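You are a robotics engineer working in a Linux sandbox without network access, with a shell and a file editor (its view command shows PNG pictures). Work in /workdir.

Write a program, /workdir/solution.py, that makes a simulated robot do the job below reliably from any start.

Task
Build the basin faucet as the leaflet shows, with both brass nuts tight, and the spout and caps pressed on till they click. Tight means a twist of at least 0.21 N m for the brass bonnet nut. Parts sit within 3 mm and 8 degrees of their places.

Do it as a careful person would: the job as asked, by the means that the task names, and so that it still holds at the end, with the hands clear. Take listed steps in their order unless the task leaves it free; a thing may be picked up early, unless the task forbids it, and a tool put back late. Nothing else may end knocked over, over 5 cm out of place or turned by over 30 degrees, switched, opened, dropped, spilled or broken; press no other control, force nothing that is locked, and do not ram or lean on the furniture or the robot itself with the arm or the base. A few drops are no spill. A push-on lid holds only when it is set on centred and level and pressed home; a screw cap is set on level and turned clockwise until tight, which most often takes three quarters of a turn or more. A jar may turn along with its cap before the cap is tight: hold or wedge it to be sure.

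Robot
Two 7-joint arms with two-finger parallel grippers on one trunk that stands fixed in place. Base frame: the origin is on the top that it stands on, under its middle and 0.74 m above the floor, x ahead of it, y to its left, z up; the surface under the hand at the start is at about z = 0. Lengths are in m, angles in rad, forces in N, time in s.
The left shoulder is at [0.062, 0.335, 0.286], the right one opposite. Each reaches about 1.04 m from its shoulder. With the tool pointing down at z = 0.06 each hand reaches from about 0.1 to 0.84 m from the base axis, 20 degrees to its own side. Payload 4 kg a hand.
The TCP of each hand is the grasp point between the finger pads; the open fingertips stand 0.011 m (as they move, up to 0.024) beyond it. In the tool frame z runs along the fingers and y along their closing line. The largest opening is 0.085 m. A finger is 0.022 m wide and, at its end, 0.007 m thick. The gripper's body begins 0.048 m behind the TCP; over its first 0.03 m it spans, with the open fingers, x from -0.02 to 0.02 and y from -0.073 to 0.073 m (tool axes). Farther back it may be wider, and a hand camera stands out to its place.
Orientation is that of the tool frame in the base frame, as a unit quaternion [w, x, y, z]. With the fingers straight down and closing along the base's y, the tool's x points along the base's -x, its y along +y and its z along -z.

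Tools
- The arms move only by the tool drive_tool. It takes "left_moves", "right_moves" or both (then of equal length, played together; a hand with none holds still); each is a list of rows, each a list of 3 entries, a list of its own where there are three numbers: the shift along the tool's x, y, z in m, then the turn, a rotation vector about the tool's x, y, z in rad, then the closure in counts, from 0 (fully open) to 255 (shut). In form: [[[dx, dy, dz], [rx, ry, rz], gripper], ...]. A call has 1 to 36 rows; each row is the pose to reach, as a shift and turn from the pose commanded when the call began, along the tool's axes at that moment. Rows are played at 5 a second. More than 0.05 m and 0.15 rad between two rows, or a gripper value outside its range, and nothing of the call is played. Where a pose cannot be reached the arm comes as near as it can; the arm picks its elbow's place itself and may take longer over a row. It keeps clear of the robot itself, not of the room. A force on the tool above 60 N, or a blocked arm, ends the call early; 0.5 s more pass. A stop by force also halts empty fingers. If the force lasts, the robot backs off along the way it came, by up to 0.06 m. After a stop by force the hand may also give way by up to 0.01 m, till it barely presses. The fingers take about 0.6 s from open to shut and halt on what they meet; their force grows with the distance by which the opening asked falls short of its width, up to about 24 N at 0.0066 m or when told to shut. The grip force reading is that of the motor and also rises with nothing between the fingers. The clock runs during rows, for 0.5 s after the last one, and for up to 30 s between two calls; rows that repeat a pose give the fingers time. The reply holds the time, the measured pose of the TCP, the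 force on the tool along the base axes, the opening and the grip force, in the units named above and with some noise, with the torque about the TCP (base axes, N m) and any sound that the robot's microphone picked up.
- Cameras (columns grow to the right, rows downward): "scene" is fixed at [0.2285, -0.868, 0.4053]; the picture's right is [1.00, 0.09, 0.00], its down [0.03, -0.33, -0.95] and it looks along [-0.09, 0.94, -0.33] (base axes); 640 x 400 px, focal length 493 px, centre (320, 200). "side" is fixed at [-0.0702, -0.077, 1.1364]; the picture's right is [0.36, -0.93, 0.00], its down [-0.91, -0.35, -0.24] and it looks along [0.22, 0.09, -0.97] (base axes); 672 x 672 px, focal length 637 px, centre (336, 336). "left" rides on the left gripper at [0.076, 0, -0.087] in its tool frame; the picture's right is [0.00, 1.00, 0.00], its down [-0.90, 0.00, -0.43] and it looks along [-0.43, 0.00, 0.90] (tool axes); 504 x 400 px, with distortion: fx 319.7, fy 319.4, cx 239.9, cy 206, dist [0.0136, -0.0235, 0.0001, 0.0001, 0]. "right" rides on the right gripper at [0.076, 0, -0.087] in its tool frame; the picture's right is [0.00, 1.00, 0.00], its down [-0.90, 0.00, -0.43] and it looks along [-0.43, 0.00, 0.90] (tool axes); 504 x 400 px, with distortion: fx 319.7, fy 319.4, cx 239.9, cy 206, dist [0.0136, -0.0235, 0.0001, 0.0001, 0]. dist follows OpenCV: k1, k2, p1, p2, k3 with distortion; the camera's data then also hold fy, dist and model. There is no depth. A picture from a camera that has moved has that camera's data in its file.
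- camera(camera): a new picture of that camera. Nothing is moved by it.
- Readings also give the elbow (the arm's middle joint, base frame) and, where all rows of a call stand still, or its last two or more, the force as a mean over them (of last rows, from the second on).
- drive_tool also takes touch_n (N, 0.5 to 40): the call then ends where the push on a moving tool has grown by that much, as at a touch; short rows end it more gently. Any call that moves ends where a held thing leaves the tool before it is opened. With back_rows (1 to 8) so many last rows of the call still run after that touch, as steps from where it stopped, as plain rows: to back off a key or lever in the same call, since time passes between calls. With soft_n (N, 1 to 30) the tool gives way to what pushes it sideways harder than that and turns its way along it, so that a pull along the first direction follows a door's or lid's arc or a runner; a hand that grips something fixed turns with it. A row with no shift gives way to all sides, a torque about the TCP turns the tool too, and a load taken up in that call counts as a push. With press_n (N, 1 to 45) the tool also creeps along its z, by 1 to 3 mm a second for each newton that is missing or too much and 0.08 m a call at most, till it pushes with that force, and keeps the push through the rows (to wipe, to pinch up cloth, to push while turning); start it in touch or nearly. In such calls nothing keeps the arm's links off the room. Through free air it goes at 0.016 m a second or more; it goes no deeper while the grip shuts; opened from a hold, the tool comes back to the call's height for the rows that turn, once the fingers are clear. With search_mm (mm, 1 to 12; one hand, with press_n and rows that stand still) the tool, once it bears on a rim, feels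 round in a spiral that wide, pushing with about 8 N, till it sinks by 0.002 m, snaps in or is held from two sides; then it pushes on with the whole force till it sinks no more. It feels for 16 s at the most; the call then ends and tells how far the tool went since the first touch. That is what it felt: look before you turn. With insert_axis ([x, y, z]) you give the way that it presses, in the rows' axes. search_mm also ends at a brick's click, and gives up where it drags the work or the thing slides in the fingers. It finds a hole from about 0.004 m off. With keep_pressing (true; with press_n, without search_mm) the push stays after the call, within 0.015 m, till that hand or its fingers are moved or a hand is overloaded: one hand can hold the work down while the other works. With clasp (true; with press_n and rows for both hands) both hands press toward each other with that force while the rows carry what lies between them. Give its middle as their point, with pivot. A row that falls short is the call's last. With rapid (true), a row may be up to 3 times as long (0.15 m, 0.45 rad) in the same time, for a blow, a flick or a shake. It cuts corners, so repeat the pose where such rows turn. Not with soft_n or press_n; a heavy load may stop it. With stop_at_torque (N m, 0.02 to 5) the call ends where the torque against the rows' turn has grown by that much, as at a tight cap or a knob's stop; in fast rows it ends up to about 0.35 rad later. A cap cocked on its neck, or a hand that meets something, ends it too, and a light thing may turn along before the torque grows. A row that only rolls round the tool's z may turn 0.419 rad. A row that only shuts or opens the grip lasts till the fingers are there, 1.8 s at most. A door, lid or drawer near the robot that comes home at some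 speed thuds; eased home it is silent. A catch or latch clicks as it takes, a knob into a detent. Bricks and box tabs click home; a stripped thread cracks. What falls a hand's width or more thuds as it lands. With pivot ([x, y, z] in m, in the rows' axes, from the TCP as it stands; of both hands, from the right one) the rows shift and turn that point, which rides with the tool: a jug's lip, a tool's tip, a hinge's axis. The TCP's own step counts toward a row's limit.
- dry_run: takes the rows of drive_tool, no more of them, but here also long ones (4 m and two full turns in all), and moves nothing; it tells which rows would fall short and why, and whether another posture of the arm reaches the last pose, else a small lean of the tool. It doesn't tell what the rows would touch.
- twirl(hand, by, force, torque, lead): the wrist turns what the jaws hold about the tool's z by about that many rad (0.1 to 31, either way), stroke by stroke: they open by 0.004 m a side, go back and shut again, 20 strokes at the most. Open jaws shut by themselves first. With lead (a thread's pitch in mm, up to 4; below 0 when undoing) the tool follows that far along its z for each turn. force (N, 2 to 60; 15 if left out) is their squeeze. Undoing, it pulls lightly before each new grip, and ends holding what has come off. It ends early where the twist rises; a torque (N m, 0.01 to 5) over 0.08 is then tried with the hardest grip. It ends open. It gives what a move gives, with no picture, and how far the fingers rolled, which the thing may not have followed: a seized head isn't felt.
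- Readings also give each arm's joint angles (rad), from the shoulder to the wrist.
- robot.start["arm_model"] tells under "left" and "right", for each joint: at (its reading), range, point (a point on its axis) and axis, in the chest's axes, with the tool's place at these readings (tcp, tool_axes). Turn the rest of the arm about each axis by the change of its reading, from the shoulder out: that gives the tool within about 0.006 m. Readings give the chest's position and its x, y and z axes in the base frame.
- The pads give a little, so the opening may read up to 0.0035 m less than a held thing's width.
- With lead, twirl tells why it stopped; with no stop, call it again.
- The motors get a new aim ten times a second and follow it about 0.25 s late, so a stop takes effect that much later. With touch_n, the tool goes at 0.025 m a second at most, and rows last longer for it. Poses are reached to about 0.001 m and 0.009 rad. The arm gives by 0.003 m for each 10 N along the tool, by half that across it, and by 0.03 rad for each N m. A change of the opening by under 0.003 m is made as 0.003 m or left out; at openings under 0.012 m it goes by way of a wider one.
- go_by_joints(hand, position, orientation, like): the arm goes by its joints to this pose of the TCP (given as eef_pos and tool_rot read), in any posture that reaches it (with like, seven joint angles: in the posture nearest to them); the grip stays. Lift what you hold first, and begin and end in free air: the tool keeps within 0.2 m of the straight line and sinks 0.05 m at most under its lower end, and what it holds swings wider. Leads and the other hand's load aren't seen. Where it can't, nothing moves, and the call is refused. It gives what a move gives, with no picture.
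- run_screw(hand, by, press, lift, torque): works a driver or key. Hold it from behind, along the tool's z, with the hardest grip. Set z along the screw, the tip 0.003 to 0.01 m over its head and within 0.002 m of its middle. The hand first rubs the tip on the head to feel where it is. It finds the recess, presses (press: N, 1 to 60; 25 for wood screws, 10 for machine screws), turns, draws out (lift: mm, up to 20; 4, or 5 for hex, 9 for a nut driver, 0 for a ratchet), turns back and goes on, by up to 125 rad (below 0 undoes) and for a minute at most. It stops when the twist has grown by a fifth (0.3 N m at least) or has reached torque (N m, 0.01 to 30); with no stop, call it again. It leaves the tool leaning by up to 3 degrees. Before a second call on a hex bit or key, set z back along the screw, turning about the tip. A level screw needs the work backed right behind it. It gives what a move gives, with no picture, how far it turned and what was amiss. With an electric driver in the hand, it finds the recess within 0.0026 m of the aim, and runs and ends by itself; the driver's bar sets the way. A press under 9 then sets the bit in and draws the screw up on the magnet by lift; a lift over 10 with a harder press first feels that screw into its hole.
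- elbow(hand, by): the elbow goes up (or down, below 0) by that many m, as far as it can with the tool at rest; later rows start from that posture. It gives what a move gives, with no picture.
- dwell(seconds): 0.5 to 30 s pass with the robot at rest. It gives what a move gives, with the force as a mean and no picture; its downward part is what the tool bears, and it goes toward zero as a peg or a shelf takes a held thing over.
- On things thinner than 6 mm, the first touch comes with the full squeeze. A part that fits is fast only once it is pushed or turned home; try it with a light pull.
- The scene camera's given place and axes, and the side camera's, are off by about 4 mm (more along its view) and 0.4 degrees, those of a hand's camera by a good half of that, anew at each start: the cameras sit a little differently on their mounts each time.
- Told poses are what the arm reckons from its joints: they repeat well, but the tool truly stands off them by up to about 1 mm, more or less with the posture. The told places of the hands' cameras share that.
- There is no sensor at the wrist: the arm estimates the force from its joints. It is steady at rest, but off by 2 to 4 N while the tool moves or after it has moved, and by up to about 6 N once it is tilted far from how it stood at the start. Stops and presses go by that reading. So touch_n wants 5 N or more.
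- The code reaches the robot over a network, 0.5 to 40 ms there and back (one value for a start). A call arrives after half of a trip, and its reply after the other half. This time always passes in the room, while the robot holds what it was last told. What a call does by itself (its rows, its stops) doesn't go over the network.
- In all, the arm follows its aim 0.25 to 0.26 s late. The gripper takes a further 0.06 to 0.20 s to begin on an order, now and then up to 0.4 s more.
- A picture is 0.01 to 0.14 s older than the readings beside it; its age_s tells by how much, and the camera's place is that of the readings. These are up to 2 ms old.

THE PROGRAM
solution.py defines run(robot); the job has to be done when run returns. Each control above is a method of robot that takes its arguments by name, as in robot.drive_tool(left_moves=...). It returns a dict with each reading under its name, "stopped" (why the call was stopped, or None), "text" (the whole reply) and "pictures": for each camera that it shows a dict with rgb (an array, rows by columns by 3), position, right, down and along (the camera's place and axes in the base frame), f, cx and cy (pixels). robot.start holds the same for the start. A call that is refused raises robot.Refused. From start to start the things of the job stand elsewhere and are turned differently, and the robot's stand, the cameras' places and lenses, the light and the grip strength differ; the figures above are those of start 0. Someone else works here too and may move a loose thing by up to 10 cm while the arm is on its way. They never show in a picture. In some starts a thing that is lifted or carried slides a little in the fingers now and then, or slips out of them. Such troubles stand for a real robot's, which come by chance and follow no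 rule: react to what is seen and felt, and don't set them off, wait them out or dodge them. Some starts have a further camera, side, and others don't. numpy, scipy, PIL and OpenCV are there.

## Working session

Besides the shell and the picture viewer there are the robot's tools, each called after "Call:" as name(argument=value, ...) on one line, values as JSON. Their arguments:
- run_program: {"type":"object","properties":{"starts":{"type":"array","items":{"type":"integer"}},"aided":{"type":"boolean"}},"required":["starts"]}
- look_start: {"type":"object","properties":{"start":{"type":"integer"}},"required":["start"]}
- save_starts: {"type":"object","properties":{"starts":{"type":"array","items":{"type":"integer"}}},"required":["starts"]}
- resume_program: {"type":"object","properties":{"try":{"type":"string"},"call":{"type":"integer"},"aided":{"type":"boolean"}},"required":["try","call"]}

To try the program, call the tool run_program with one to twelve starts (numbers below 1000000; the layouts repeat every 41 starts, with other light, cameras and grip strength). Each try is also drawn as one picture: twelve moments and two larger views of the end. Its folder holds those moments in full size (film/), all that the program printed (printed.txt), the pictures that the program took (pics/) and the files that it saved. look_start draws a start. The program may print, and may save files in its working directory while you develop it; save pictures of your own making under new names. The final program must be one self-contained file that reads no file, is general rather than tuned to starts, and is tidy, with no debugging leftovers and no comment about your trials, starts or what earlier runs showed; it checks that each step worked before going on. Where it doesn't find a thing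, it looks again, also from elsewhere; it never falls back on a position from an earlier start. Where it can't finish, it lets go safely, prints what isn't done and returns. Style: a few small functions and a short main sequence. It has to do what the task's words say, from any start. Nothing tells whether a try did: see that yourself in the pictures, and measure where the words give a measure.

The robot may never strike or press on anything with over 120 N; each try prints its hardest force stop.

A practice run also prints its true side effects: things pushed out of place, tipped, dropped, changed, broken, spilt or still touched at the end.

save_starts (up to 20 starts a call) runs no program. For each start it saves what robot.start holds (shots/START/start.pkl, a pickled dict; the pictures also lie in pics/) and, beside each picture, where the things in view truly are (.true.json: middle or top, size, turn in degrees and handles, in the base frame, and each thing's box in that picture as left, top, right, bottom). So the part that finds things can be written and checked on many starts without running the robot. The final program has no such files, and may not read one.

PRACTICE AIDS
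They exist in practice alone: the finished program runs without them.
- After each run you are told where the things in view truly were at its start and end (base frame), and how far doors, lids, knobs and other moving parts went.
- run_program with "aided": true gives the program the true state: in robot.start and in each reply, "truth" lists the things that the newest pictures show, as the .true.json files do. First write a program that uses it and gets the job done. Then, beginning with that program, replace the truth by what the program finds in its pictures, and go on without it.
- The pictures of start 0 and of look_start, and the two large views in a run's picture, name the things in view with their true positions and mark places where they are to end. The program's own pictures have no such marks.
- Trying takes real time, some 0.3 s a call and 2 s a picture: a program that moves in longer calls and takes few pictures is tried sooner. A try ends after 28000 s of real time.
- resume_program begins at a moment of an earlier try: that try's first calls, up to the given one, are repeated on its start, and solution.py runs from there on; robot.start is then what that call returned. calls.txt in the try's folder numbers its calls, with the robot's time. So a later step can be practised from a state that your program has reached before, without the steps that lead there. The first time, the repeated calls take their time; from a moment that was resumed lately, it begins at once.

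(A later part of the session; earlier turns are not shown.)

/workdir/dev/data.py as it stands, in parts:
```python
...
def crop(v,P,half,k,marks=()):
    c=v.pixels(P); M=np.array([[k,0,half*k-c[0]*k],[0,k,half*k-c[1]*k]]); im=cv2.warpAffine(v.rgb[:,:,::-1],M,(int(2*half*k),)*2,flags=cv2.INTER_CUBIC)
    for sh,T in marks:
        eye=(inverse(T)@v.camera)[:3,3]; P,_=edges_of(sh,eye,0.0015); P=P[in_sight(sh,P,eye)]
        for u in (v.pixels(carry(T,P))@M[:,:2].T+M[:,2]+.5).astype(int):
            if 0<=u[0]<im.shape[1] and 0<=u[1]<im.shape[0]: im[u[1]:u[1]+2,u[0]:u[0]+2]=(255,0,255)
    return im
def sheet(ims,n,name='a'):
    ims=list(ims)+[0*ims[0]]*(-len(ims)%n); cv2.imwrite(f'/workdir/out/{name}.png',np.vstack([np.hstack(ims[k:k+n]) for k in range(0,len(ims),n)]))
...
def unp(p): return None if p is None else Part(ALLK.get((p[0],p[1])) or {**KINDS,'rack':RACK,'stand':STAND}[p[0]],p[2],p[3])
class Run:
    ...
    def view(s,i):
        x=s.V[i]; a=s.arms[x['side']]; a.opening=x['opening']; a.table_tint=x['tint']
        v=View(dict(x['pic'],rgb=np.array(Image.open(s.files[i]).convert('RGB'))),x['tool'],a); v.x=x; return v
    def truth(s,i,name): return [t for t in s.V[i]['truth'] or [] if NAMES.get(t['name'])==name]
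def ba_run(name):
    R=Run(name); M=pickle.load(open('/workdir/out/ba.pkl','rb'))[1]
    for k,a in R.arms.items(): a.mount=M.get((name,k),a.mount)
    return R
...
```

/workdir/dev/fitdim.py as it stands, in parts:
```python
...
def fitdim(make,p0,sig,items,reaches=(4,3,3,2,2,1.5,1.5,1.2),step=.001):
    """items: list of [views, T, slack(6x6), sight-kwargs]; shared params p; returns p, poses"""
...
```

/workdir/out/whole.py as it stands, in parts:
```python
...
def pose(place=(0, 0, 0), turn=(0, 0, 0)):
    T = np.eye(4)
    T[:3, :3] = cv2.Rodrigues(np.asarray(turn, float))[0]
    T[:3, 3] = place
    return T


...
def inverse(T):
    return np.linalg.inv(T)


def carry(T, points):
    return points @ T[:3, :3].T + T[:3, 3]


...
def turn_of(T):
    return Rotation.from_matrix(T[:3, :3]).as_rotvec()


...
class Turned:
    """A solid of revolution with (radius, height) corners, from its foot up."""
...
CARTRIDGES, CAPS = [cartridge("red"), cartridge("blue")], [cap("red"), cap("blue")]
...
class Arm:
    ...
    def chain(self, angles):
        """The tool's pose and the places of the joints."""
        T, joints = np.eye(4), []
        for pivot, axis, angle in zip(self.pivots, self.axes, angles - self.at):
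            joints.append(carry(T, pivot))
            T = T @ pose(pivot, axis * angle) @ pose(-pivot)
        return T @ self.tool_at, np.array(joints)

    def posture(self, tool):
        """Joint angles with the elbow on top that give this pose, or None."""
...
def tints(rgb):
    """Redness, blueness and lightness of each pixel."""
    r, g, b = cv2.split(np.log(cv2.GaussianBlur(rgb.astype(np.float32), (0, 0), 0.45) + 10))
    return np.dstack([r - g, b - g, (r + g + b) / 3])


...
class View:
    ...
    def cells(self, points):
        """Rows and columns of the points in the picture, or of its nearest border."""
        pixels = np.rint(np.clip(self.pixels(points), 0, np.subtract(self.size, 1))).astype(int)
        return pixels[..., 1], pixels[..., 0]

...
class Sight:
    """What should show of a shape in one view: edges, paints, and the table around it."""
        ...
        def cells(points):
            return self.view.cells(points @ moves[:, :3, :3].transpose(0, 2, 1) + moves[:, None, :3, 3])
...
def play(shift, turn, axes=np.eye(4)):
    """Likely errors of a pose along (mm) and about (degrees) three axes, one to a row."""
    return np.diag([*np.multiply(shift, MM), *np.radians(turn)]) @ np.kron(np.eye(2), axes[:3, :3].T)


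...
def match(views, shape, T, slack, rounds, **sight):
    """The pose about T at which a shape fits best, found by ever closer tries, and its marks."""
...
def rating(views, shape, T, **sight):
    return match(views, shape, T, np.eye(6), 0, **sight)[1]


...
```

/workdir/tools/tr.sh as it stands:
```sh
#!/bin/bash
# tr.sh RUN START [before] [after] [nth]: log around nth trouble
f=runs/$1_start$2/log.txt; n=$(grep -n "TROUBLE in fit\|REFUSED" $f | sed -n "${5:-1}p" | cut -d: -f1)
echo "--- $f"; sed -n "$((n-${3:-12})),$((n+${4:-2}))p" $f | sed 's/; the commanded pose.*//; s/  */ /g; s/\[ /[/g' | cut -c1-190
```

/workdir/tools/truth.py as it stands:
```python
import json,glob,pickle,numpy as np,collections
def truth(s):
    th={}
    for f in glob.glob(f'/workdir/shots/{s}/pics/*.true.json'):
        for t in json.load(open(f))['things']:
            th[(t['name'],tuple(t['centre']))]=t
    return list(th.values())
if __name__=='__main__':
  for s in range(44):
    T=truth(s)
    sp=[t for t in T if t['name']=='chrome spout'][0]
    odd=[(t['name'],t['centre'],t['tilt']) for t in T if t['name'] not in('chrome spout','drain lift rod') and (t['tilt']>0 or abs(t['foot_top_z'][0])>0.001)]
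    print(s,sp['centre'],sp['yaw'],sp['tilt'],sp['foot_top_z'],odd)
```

View /workdir/out/a.png

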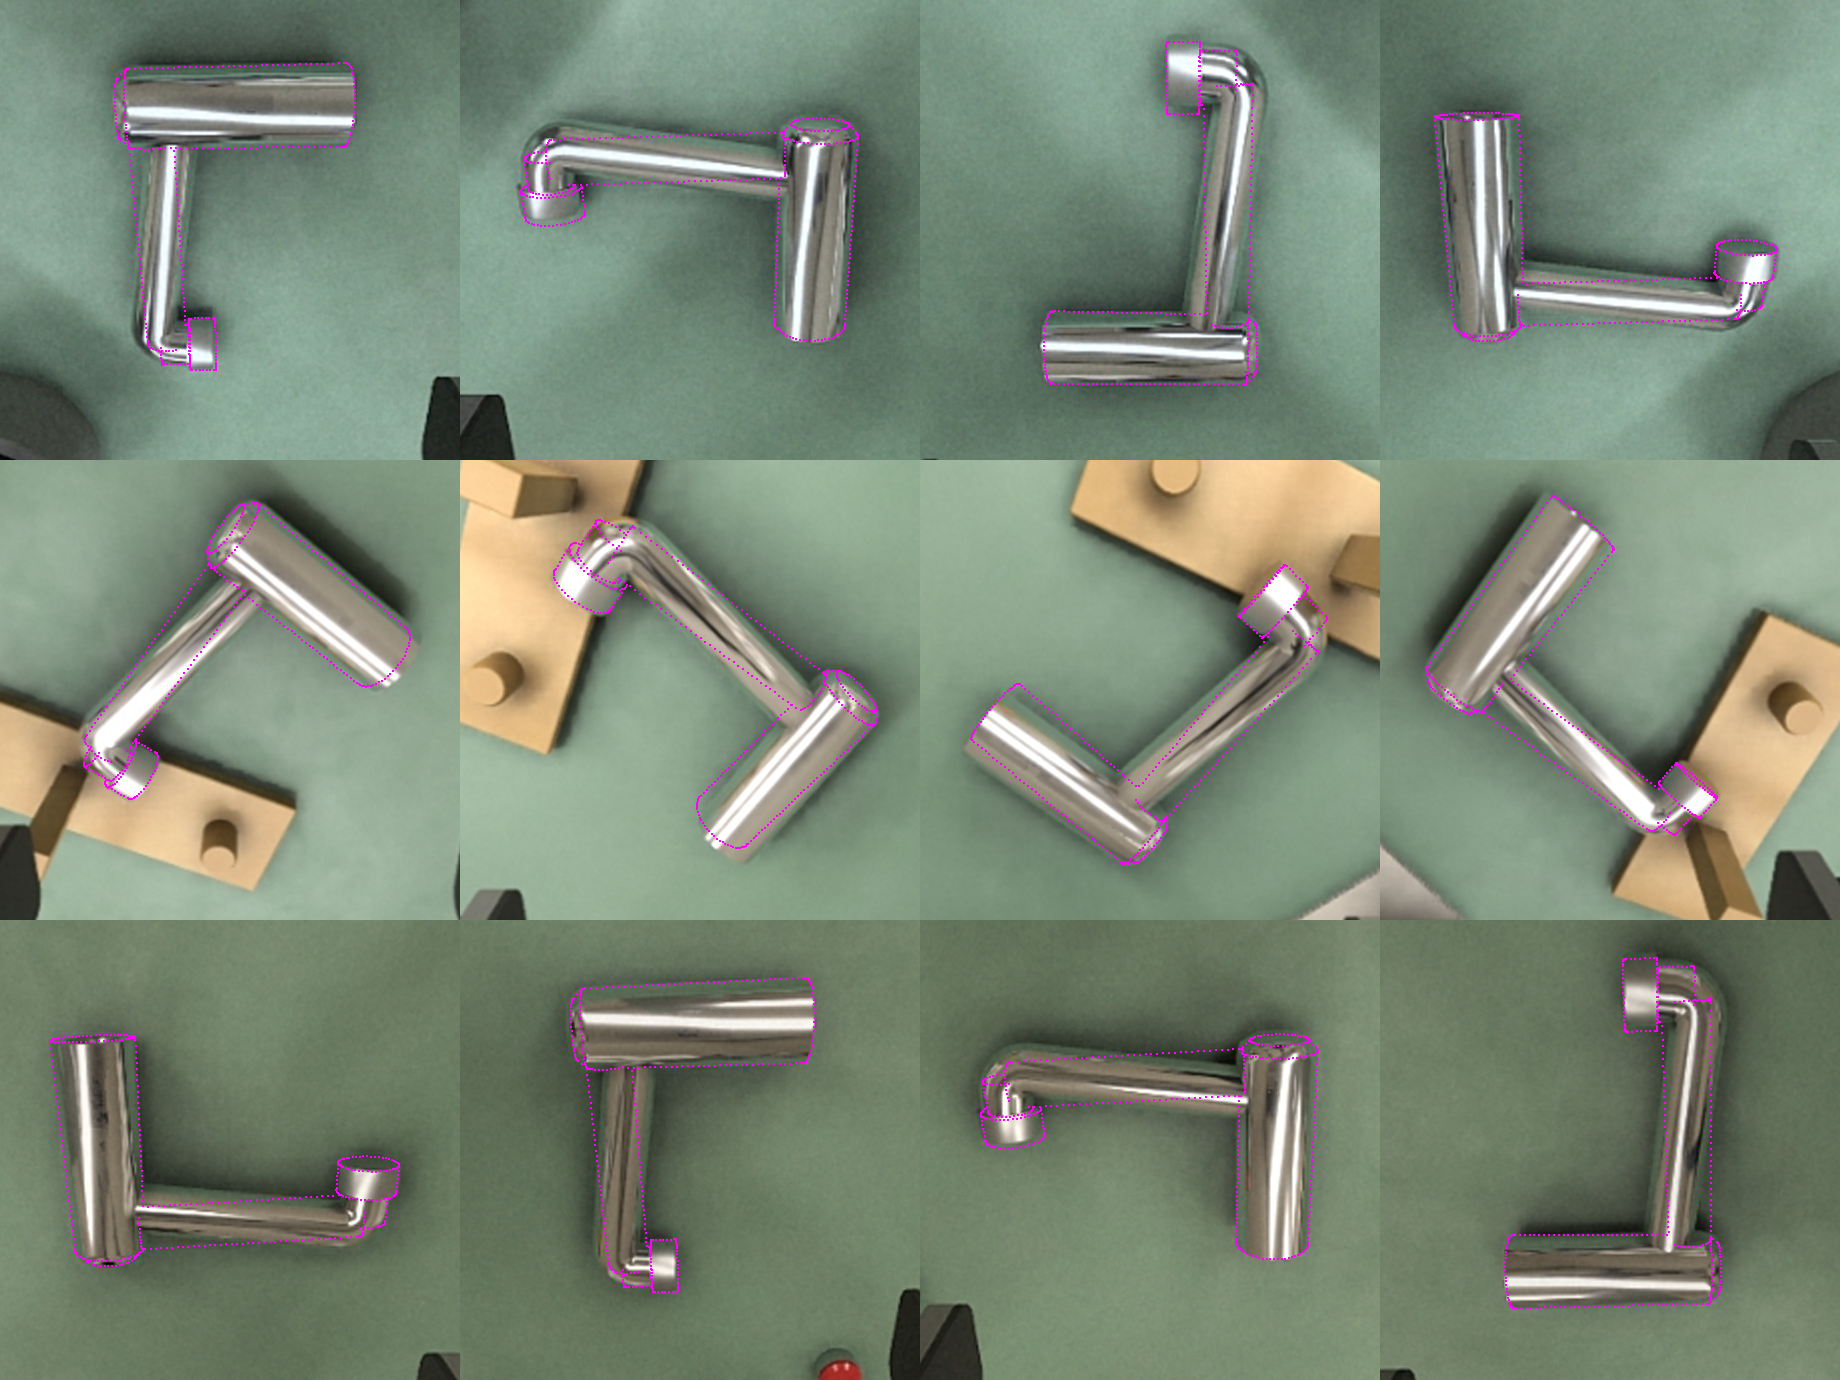

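```bash
cd /workdir/dev && cat > s3.py <<'E'
from fitdim import *
def make(p):
    r0,r1,h1,r2,h2,ra,za,sl,la,xn,rn,z0,z1,zk=p
    return [Turned("chrome",[(r0,0),(r1,h1),(r2,h2)]),Turned("chrome",[(ra,13),(ra,la)],0,(0,0,za),(0,np.pi/2-np.radians(sl),0)),
            Turned("chrome",[(rn,z0),(rn,z1),(ra,z1+.1),(ra,zk)],0,(xn,0,0))]
p0=[15,15,80,11,84,9,65,5.5,98,103,11.5,49,60,72]; sig=[1,1,2,2,2,1,3,2,.01,2,1,2,2,.01]
items=[]
for name,ii in (('019_start102',[95,96,97,98]),('019_start104',[95,96,97,98]),('019_start107',[95,96,97,98]),('019_start108',[133,134,135,136]),('019_start109',[118,119,120,121])):
    R=ba_run(name); vs=[R.view(i) for i in ii]; T=unp(vs[0].x['part']).pose
    T=match(vs,make(p0),T,play((3,3,4),(6,6,3)),6)[0]
    items.append([vs,T,play((2,2,2),(3,3,3)),{}])
for it in range(2):
    p,s,Ts,res=fitdim(make,p0,sig,items); print(p.round(2),s.round(2),res); p0=p
    for i,T in zip(items,Ts): i[1]=T
ims=[]
for (vs,*_),T in zip(items,Ts):
    t=[t for t in vs[0].x['truth'] if t['name']=='chrome spout'][0]
    print(T[:3,3]*1e3,np.degrees(T[2,:3]),(inverse(T)@np.r_[t['centre'],1])[:3]*1e3,t['tilt'])
    for v in vs[:2]: ims.append(crop(v,carry(T,np.array([.049,0,.042])),110,2,[(make(p),T)]))
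sheet(ims[:8],4)
E
python s3.py
```

```text
[ 14.98  14.81  80.09  12.06  84.13   9.01  64.99   5.6   98.   104.09  11.3   49.65  60.6   72.  ] [0.06 0.07 0.1  0.16 0.09 0.04 0.13 0.11 0.01 0.07 0.06 0.09 0.09 0.01] 0.28193864117540474
[ 14.99  14.77  80.03  12.54  84.06   8.98  64.72   5.75  98.   104.19  11.34  49.85  60.78  72.  ] [0.06 0.07 0.1  0.15 0.09 0.04 0.12 0.11 0.01 0.06 0.06 0.09 0.09 0.01] 0.28369878290525635
[234.228  14.045  13.861] [-1.312 57.281 -0.063] [51.636  0.371 44.887] 90
[180.046 -82.252  15.302] [-1.998 57.26  -0.357] [51.919 -0.219 43.762] 90
[ 601.382 -446.58    13.832] [ 3.493 57.188 -0.313] [50.45   1.346 45.87 ] 90
[ 467.732 -254.011   14.026] [ 6.393 56.937  0.288] [50.476  0.116 45.03 ] 90
[254.003 232.936  15.938] [-1.643 57.271 -0.419] [50.905 -1.146 45.468] 90
```

View /workdir/out/a.png

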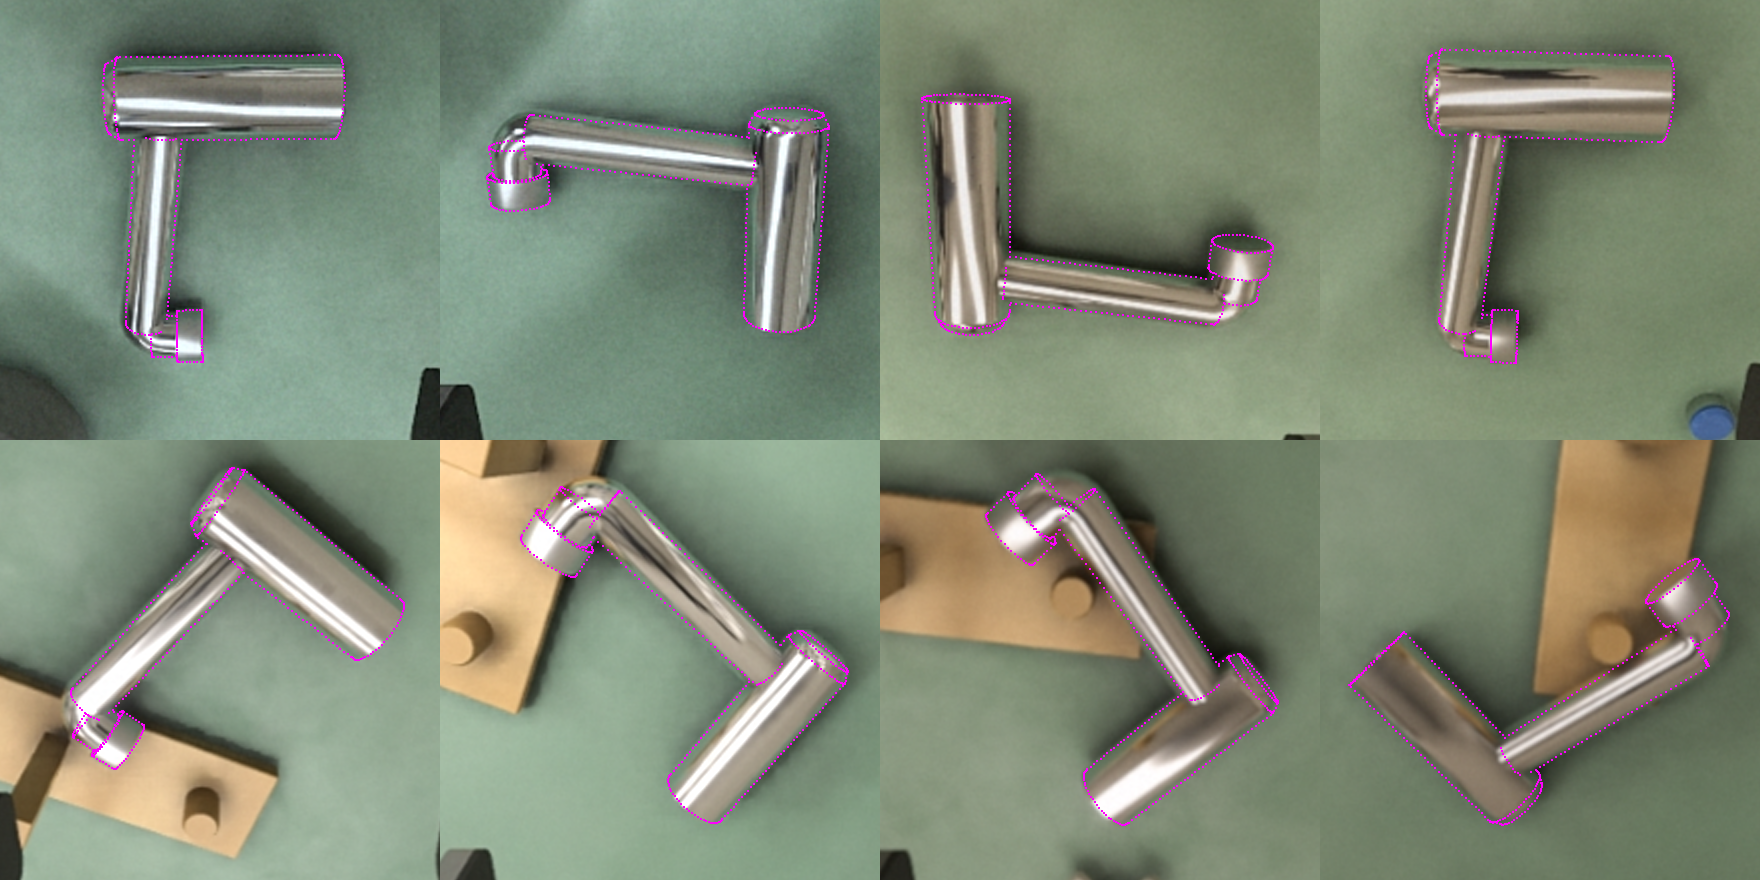

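```bash
cd /workdir/dev && ../tools/tr.sh 019 105 6 0 1 2>/dev/null; cd ..; tools/tr.sh 019 105 6 0 1; grep -h "red cartridge \[" runs/019_start105/log.txt | cut -c1-100; grep -n "" runs/019_start105/calls.txt | tail -3 | cut -c1-400; cd dev; cat > s4.py <<'E'
from data import *
R=Run('019_start110'); i=[i for i,x in enumerate(R.V) if x['call']==307][0]; v=R.view(i)
T=pose((.4308,-.1028,0)); print(rating([v],CARTRIDGES[0].shape,T), v.x['tint'])
a=crop(v,T[:3,3]+.03*Z,70,4); 
import copy
w=copy.copy(v); w.rgb=np.ascontiguousarray(v.paints[...,[5,0,7]]); b=crop(w,T[:3,3]+.03*Z,70,4)
sheet([a,b],2)
a=R.arms['left']; print(a.shoulder,a.lengths,a.limits.round(2).tolist(),a.chain(a.posture(a.rest))[1])
E
python s4.py
```

```text
--- runs/019_start105/log.txt
--- runs/019_start105/log.txt
 154 262.1 fit =========== 2 red cartridge (0, -80)
 154 262.1 take 
 154 262.1 choose_way= right slant 8 goal [304.7 89.9 38.1] cpu 0.1
 155 267.7 . go_by r -> [54.2 208.3 330.6] F [2.9 -0.7 0.9] o 29.6 miss 0.5 dq 0.01
 156 268.8 . drive r 6 [-25.1 0. 178.2] -> [54.1 208.6 267. ] F [0.2 1.6 2.4] o 29.6 
 156 268.8 TROUBLE in take the right hand stopped short
 156 268.8 TROUBLE in fit the right hand stopped short
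      red cartridge [ 39.5 211.6   0. ] 0.42 true-est [0.5 0.4 0. ] yaw 156.0/-12 tilt 0/0
155:155 267.7 s go_by_joints
156:156 268.8 s drive_tool
157:157 270.5 s drive_tool
[0.428 0.619 0.484] [-0.056 -0.311  4.844]
[0.06  0.33  0.286] [0.421 0.314 0.31 ] [[-3.05, 3.05], [-2.2, 2.2], [-3.05, 3.05], [0.03, 2.53], [-3.05, 3.05], [-2.04, 2.04], [-3.05, 3.05]] [[0.06  0.33  0.157]
 [0.061 0.335 0.286]
 [0.041 0.345 0.495]
 [0.019 0.341 0.704]
 [0.135 0.318 0.876]
 [0.194 0.308 0.964]
 [0.358 0.283 0.942]]
```

View /workdir/out/a.png

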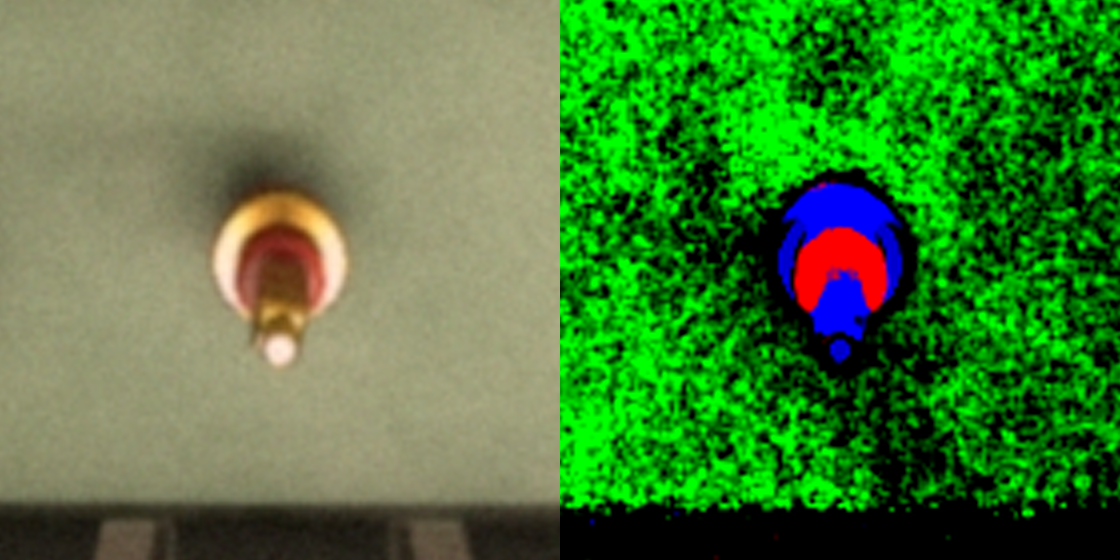

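```bash
cd /workdir/dev && cat > s5.py <<'E'
from data import *
rows=[]
for d in sorted(glob.glob('/workdir/runs/019_start*')):
    R=Run(os.path.basename(d)); out={'left':[],'right':[]}
    for i,x in enumerate(R.V):
        if x['stack'][-1]=='take' and x.get('part'):
            v=R.view(i); p=unp(x['part']); 
            if p.pose[2,2]<.95: continue
            s=Sight(v,p.solids); t=tints(v.rgb)[v.cells(s.around)]
            if len(t)>10: out[x['side']].append([*np.median(t,0),*(np.median(t,0)-x['tint']),*t.std(0)[:2],*rating([v],p.kind.shape,p.pose)])
    for k,o in out.items():
        if o: o=np.array(o); print(d[-3:],k[0],len(o),o[:,:3].mean(0).round(2),'dev min',o[:,3:5].min(0).round(2),'max',o[:,3:5].max(0).round(2),'sd',o[:,6:8].mean(0).round(3),'min marks',o[:,8:].min(0).round(2))
E
python s5.py
```

```text
100 l 4 [-0.15 -0.16  4.96] dev min [-0.01 -0.  ] max [0.03 0.01] sd [0.015 0.021] min marks [0.45 0.76 0.96]
100 r 6 [-0.11 -0.16  4.88] dev min [-0.   -0.01] max [0.03 0.03] sd [0.013 0.014] min marks [0.45 0.82 0.97]
101 l 7 [-0.1  -0.22  4.94] dev min [-0.  0.] max [0.02 0.02] sd [0.013 0.02 ] min marks [0.46 0.67 0.95]
101 r 5 [-0.09 -0.24  4.69] dev min [-0. -0.] max [0.03 0.02] sd [0.01  0.019] min marks [0.43 0.76 0.95]
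102 l 6 [-0.17 -0.15  4.89] dev min [-0.01 -0.  ] max [0.02 0.02] sd [0.009 0.013] min marks [0.46 0.78 0.96]
102 r 4 [-0.17 -0.1   4.81] dev min [0.   0.01] max [0.02 0.02] sd [0.017 0.016] min marks [0.49 0.81 0.98]
103 l 5 [-0.14 -0.15  4.7 ] dev min [0.   0.01] max [0.   0.01] sd [0.016 0.015] min marks [0.63 0.99 0.97]
103 r 2 [-0.15 -0.17  4.63] dev min [-0.    0.02] max [-0.    0.02] sd [0.008 0.014] min marks [0.65 1.   0.99]
104 l 8 [-0.08 -0.2   4.79] dev min [0.01 0.01] max [0.02 0.03] sd [0.014 0.019] min marks [0.41 0.62 0.95]
104 r 3 [-0.04 -0.18  4.89] dev min [0.02 0.01] max [0.04 0.02] sd [0.009 0.014] min marks [0.56 0.73 0.98]
105 r 2 [-0.17 -0.11  4.74] dev min [-0.    0.03] max [0.   0.03] sd [0.016 0.014] min marks [0.6  0.58 0.98]
106 r 3 [-0.15 -0.16  4.9 ] dev min [-0.01 -0.  ] max [0.01 0.02] sd [0.011 0.013] min marks [0.49 0.86 0.99]
107 l 10 [-0.16 -0.14  4.9 ] dev min [-0.01 -0.01] max [0.   0.01] sd [0.012 0.016] min marks [0.4  0.71 0.96]
107 r 2 [-0.15 -0.14  4.83] dev min [-0.01 -0.  ] max [-0.01  0.  ] sd [0.008 0.008] min marks [0.67 0.99 0.99]
108 l 7 [-0.1  -0.18  4.72] dev min [ 0.   -0.01] max [0.02 0.02] sd [0.011 0.017] min marks [0.49 0.76 0.97]
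108 r 6 [-0.1  -0.18  4.58] dev min [-0.    0.01] max [0.02 0.02] sd [0.012 0.014] min marks [0.44 0.64 0.96]
109 l 9 [-0.11 -0.18  4.68] dev min [0.01 0.  ] max [0.03 0.03] sd [0.017 0.019] min marks [0.38 0.67 0.92]
109 r 4 [-0.11 -0.19  4.49] dev min [0.01 0.01] max [0.02 0.03] sd [0.016 0.027] min marks [0.44 0.65 0.92]
110 l 3 [-0.02 -0.27  4.85] dev min [0.03 0.03] max [0.05 0.05] sd [0.013 0.014] min marks [0.53 0.64 0.58]
110 r 5 [-0.15 -0.19  4.93] dev min [0.02 0.01] max [0.03 0.02] sd [0.016 0.017] min marks [0.46 0.69 0.97]
111 l 10 [-0.12 -0.17  4.84] dev min [-0.02 -0.01] max [0.02 0.04] sd [0.02  0.018] min marks [0.27 0.77 0.78]
111 r 5 [-0.11 -0.21  4.52] dev min [ 0.   -0.01] max [0.01 0.02] sd [0.021 0.027] min marks [0.44 0.75 0.8 ]
```

```bash
cd /workdir/dev && cat > s6.py <<'E'
from data import *
for d in sorted(glob.glob(f'/workdir/runs/{sys.argv[1]}_start*')):
    R=Run(os.path.basename(d)); ref={}; n=0
    for i,x in enumerate(R.V):
        if x.get('felt'):
            f=unp(x['felt']); ts=R.truth(i,f.kind.name)
            if not ts: continue
            t=min(ts,key=lambda t:np.linalg.norm(t['centre']-x['tool'][:3,3])); c=carry(inverse(x['tool']),np.array(t['centre']))*1e3
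            if x['stack'][-1]=='grasp': ref[x['side']]=c,f.pose,t['tilt']; n+=1
            else:
                c0,p0,t0=ref[x['side']]; e=(f.pose-p0)[:3,3]*1e3
                if np.linalg.norm(c-c0)>1.7 or np.linalg.norm(e)>1.2: print(d[-3:],i,f.kind.name,x['stack'][-1],'true',(c-c0).round(1),'tilt',t0,t['tilt'],'est',e.round(1),np.degrees(turn_of(f.pose@inverse(p0))).round(0)); ref[x['side']]=c,f.pose,t['tilt']
    print(d[-3:],n,'grasps')
E
python s6.py 019
```

```text
100 27 seat line_up true [-0.2 -0.6 -0.5] tilt 0 1 est [-1.6 -0.2  2.4] [0. 0. 0.]
100 45 red cartridge line_up true [-1.2  0.2 -1.4] tilt 1 0 est [0. 0. 0.] [-0.  0.  0.]
100 52 blue cartridge line_up true [ 1.8  0.1 -0.3] tilt 0 1 est [0. 0. 0.] [-0.  0. -0.]
100 55 blue cartridge line_up true [ 1.4 -1.9 -0.5] tilt 1 3 est [ 0.4 -0.2  2.1] [ 0.  2. -0.]
100 67 nut line_up true [-2.2 -2.  -0.4] tilt 0 0 est [0. 0. 0.] [-0.  0.  0.]
100 89 bushing line_up true [-0.6 -0.4 -0.2] tilt 0 1 est [-1.4  0.1  1.7] [ 0. -2.  1.]
100 10 grasps
101 40 red cartridge line_up true [ 1.7  0.6 -0.3] tilt 1 1 est [0. 0. 0.] [0. 0. 0.]
101 51 blue cartridge line_up true [-1.6 -0.8  0.4] tilt 0 1 est [0. 0. 0.] [ 0.  0. -0.]
101 86 bushing line_up true [ 0.5  0.7 -0.3] tilt 0 1 est [-1.1  0.   0.7] [-0.  2. -1.]
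101 87 bushing line_up true [-0.2 -0.4  0.5] tilt 1 1 est [-1.  -0.1  1.4] [ 0. -1.  1.]
101 10 grasps
102 25 seat line_up true [-0.6 -0.4 -0.4] tilt 0 0 est [-1.8  0.1  2.3] [ 1. -1. -1.]
102 36 seat set_on true [ 0.5  0.6 -0.2] tilt 1 7 est [-0.9  0.1  1.9] [-0.  6. -0.]
102 51 blue cartridge line_up true [-0.4 -0.1 -0.1] tilt 0 1 est [-0.6 -0.   1.9] [ 0.  1. -1.]
102 101 spout hand_over true [ 0.2 -1.3 -1. ] tilt 90 50 est [ 0.9  0.2 -1.7] [1. 0. 0.]
102 13 grasps
103 45 seat line_up true [-0.2 -0.1 -0.8] tilt 2 1 est [-2.   0.2  2. ] [-0.  6. -1.]
103 7 grasps
104 24 seat line_up true [ 0.7  0.6 -0.6] tilt 7 7 est [-1.9  0.   2.4] [ 0. -4.  1.]
104 55 nut line_up true [ 1.1 -1.   4.1] tilt 0 1 est [ 0.9 -0.   3.6] [0. 0. 0.]
104 78 cover line_up true [-0.  -2.   0.5] tilt 0 2 est [0. 0. 0.] [ 0. -0.  0.]
104 85 bushing line_up true [ 0.2 -0.6 -0.4] tilt 0 1 est [-1.7  0.   2.5] [ 1. -2. -0.]
104 164 spout hand_over true [ 0.7 -1.3 -0.4] tilt 90 54 est [-0.1  0.2 -4.1] [-0.  5.  0.]
104 167 spout line_up true [1.9 0.4 0.2] tilt 54 1 est [0. 0. 0.] [-0.  0. -0.]
104 16 grasps
105 2 grasps
106 33 seat set_on true [-0.9  0.1  0.3] tilt 1 9 est [-0.7  0.   1.4] [-0.  7. -0.]
106 42 red cartridge line_up true [ 0.3  0.5 -0.2] tilt 0 1 est [0.3 0.2 1.2] [-0.  0.  0.]
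106 46 red cartridge put_away true [-0.1 -0.3 -1.5] tilt 1 1 est [-1.2  0.2 -1.7] [ 0. -2. -1.]
106 3 grasps
107 27 seat set_on true [ 0.1 -0.9 -0.1] tilt 2 6 est [-0.6 -0.   1.6] [-1.  4. -0.]
107 62 nut line_up true [-0.  -0.5  4. ] tilt 0 0 est [-0.2  0.1  4.3] [-0.  0. -0.]
107 83 bushing line_up true [ 1.   0.3 -0.6] tilt 1 1 est [-1.3 -0.1  1. ] [ 0. -3.  0.]
107 101 spout hand_over true [0.3 0.7 0.3] tilt 90 50 est [-0.  -0.4 -6.4] [-0.  6. -1.]
107 104 spout line_up true [0.1 1.2 1. ] tilt 49 2 est [ 0.4  0.5 -2.1] [-0. -1.  0.]
107 12 grasps
108 25 seat line_up true [ 0.9  1.  -0.4] tilt 1 1 est [1.3 0.4 6.6] [-0. -1.  0.]
108 26 seat line_up true [-0.4 -0.8 -0.5] tilt 1 2 est [-1.3  0.1  0.8] [-0.  6.  1.]
108 32 seat line_up true [ 1.4 -0.4  0.4] tilt 4 4 est [-1.5  0.1  1.6] [-0. -3. -1.]
108 59 red cartridge set_down true [-0.7  0.  -0. ] tilt 1 2 est [-1.5  0.1  1.9] [ 0. -1.  1.]
108 76 red cartridge set_down true [ 0.7  0.6 -0.7] tilt 0 1 est [-1.6 -0.   2. ] [ 0. -2.  1.]
108 79 red cartridge line_up true [-2.3 -0.2 -0.3] tilt 0 1 est [0. 0. 0.] [ 0.  0. -0.]
108 83 red cartridge line_up true [ 2.5 -0.2 -1.1] tilt 1 0 est [-0.7  0.  -2. ] [-0. -2. -0.]
108 103 nut line_up true [-1.4  0.9 -0.2] tilt 0 0 est [0. 0. 0.] [-0. -0. -0.]
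108 121 bushing line_up true [-0.8  1.6  0.6] tilt 0 2 est [0. 0. 0.] [ 0. -0. -0.]
108 122 bushing line_up true [ 0.2 -0.5 -0.6] tilt 2 2 est [-1.6  0.2  1.9] [ 0. -2.  0.]
108 147 spout line_up true [1.2 1.4 2. ] tilt 54 1 est [0. 0. 0.] [ 0. -0. -0.]
108 149 spout line_up true [-0.7  0.1 -0.8] tilt 1 1 est [0.5 0.4 2.4] [-1.  1.  0.]
108 150 spout line_up true [ 0.9 -0.4  0.6] tilt 1 2 est [0.9 0.2 1.3] [-0.  3.  0.]
108 151 spout line_up true [ 2.  -2.4  3.7] tilt 2 1 est [ 1.4  0.2 -0.6] [-1.  4.  1.]
108 152 spout line_up true [-0.6  0.2  0.3] tilt 1 4 est [2.1 0.9 3.3] [0. 3. 2.]
108 155 spout line_up true [ 4.4 -5.   5.2] tilt 4 2 est [-2.5 -0.4 -1.9] [ 1. -1. -0.]
108 159 spout line_up true [-0.1 -0.3 -1.7] tilt 2 2 est [0. 0. 0.] [ 0. -0.  0.]
108 163 spout put_away true [0.5 0.2 0.7] tilt 2 3 est [-1.4  0.1 -1.4] [-0. -1.  0.]
108 164 spout set_down true [-1.8 -1.9 -0.5] tilt 3 4 est [0. 0. 0.] [0. 0. 0.]
108 187 spout line_up true [ 0.8 -0.3  0.5] tilt 46 0 est [ 0.2 -0.1 -2. ] [ 0. -1. -1.]
108 17 grasps
109 40 red cartridge line_up true [ 1.  -1.4 -0.1] tilt 0 1 est [0. 0. 0.] [ 0.  0. -0.]
109 43 red cartridge line_up true [-1.5  1.5 -0.6] tilt 1 1 est [0. 0. 0.] [ 0.  0. -0.]
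109 52 blue cartridge line_up true [ 0.1 -1.3 -0.4] tilt 0 1 est [-1.2 -0.1  0.7] [-0. -3.  0.]
109 58 blue cartridge line_up true [-0.9  0.8 -0.4] tilt 1 0 est [-1.   0.1  1.6] [-0.  1.  0.]
109 107 bushing line_up true [ 0.1  0.7 -0.2] tilt 0 1 est [-1.3  0.1  1.4] [-0.  2. -0.]
109 108 bushing line_up true [ 0.2 -0.8  0.2] tilt 1 2 est [-1.7  0.1  2.2] [ 0. -3. -0.]
109 128 spout line_up true [0.3 0.3 1.1] tilt 44 0 est [-0.5  0.2 -2.4] [ 0. -2.  1.]
109 13 grasps
110 24 seat set_down true [ 0.  -0.3 -0.4] tilt 8 7 est [-2.1  0.1  3.1] [-0.  1. -0.]
110 63 seat line_up true [-1.  -0.2 -0. ] tilt 0 1 est [-1.9  0.   2.4] [ 0. -4. -1.]
110 90 red cartridge line_up true [-1.   0.3 -1.6] tilt 0 0 est [0. 0. 0.] [0. 0. 0.]
110 93 red cartridge line_up true [ 1.2  0.1 -0.2] tilt 0 2 est [-2.3  0.  -0.4] [-0. -2.  1.]
110 96 red cartridge line_up true [-1.4  0.1 -1.3] tilt 2 1 est [0. 0. 0.] [-0. -0. -0.]
110 100 red cartridge put_away true [-0.3  0.3  0.7] tilt 1 4 est [-1.6 -0.1 -1.3] [-0. -3. -0.]
110 124 red cartridge line_up true [-1.5  0.4 -1.3] tilt 0 0 est [0. 0. 0.] [ 0. -0. -0.]
110 125 red cartridge line_up true [ 0.9  0.7 -0.9] tilt 0 2 est [-2.6  0.2  0.3] [-0. -2.  0.]
110 129 red cartridge line_up true [-1.4 -1.1 -0.9] tilt 2 2 est [-1.4  0.3  0.6] [-1. -1. -0.]
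110 133 red cartridge put_away true [-0.4 -0.1  0.3] tilt 2 6 est [-2.7  0.1 -2. ] [-0. -5.  1.]
110 159 red cartridge line_up true [ 0.1 -0.3 -1.3] tilt 0 3 est [-3.2  0.2 -1.1] [-0. -4. -0.]
110 163 red cartridge line_up true [-1.7  0.3 -1.8] tilt 3 1 est [0. 0. 0.] [ 0.  0. -0.]
110 166 red cartridge set_down true [ 0.9  0.  -0.1] tilt 1 1 est [-1.8  0.  -0.2] [-0. -3.  1.]
110 187 red cartridge line_up true [-0.9 -0.7 -1.7] tilt 0 2 est [0. 0. 0.] [ 0. -0.  0.]
110 189 red cartridge line_up true [0.4 0.6 0.4] tilt 2 5 est [-4.   0.1 -2.4] [-0. -6. -1.]
110 194 red cartridge line_up true [-1.2 -0.5 -1.3] tilt 5 1 est [0. 0. 0.] [0. 0. 0.]
110 195 red cartridge line_up true [0. 0. 0.] tilt 1 1 est [-0.4 -0.1  4.1] [-0.  3.  0.]
110 198 red cartridge set_down true [ 1.1  1.  -0.5] tilt 1 5 est [-2.6  0.2 -3.1] [-0. -6.  0.]
110 7 grasps
111 28 seat set_on true [-0.   0.  -0.6] tilt 3 7 est [-0.6  0.1  1.4] [0. 6. 1.]
111 14 grasps
```

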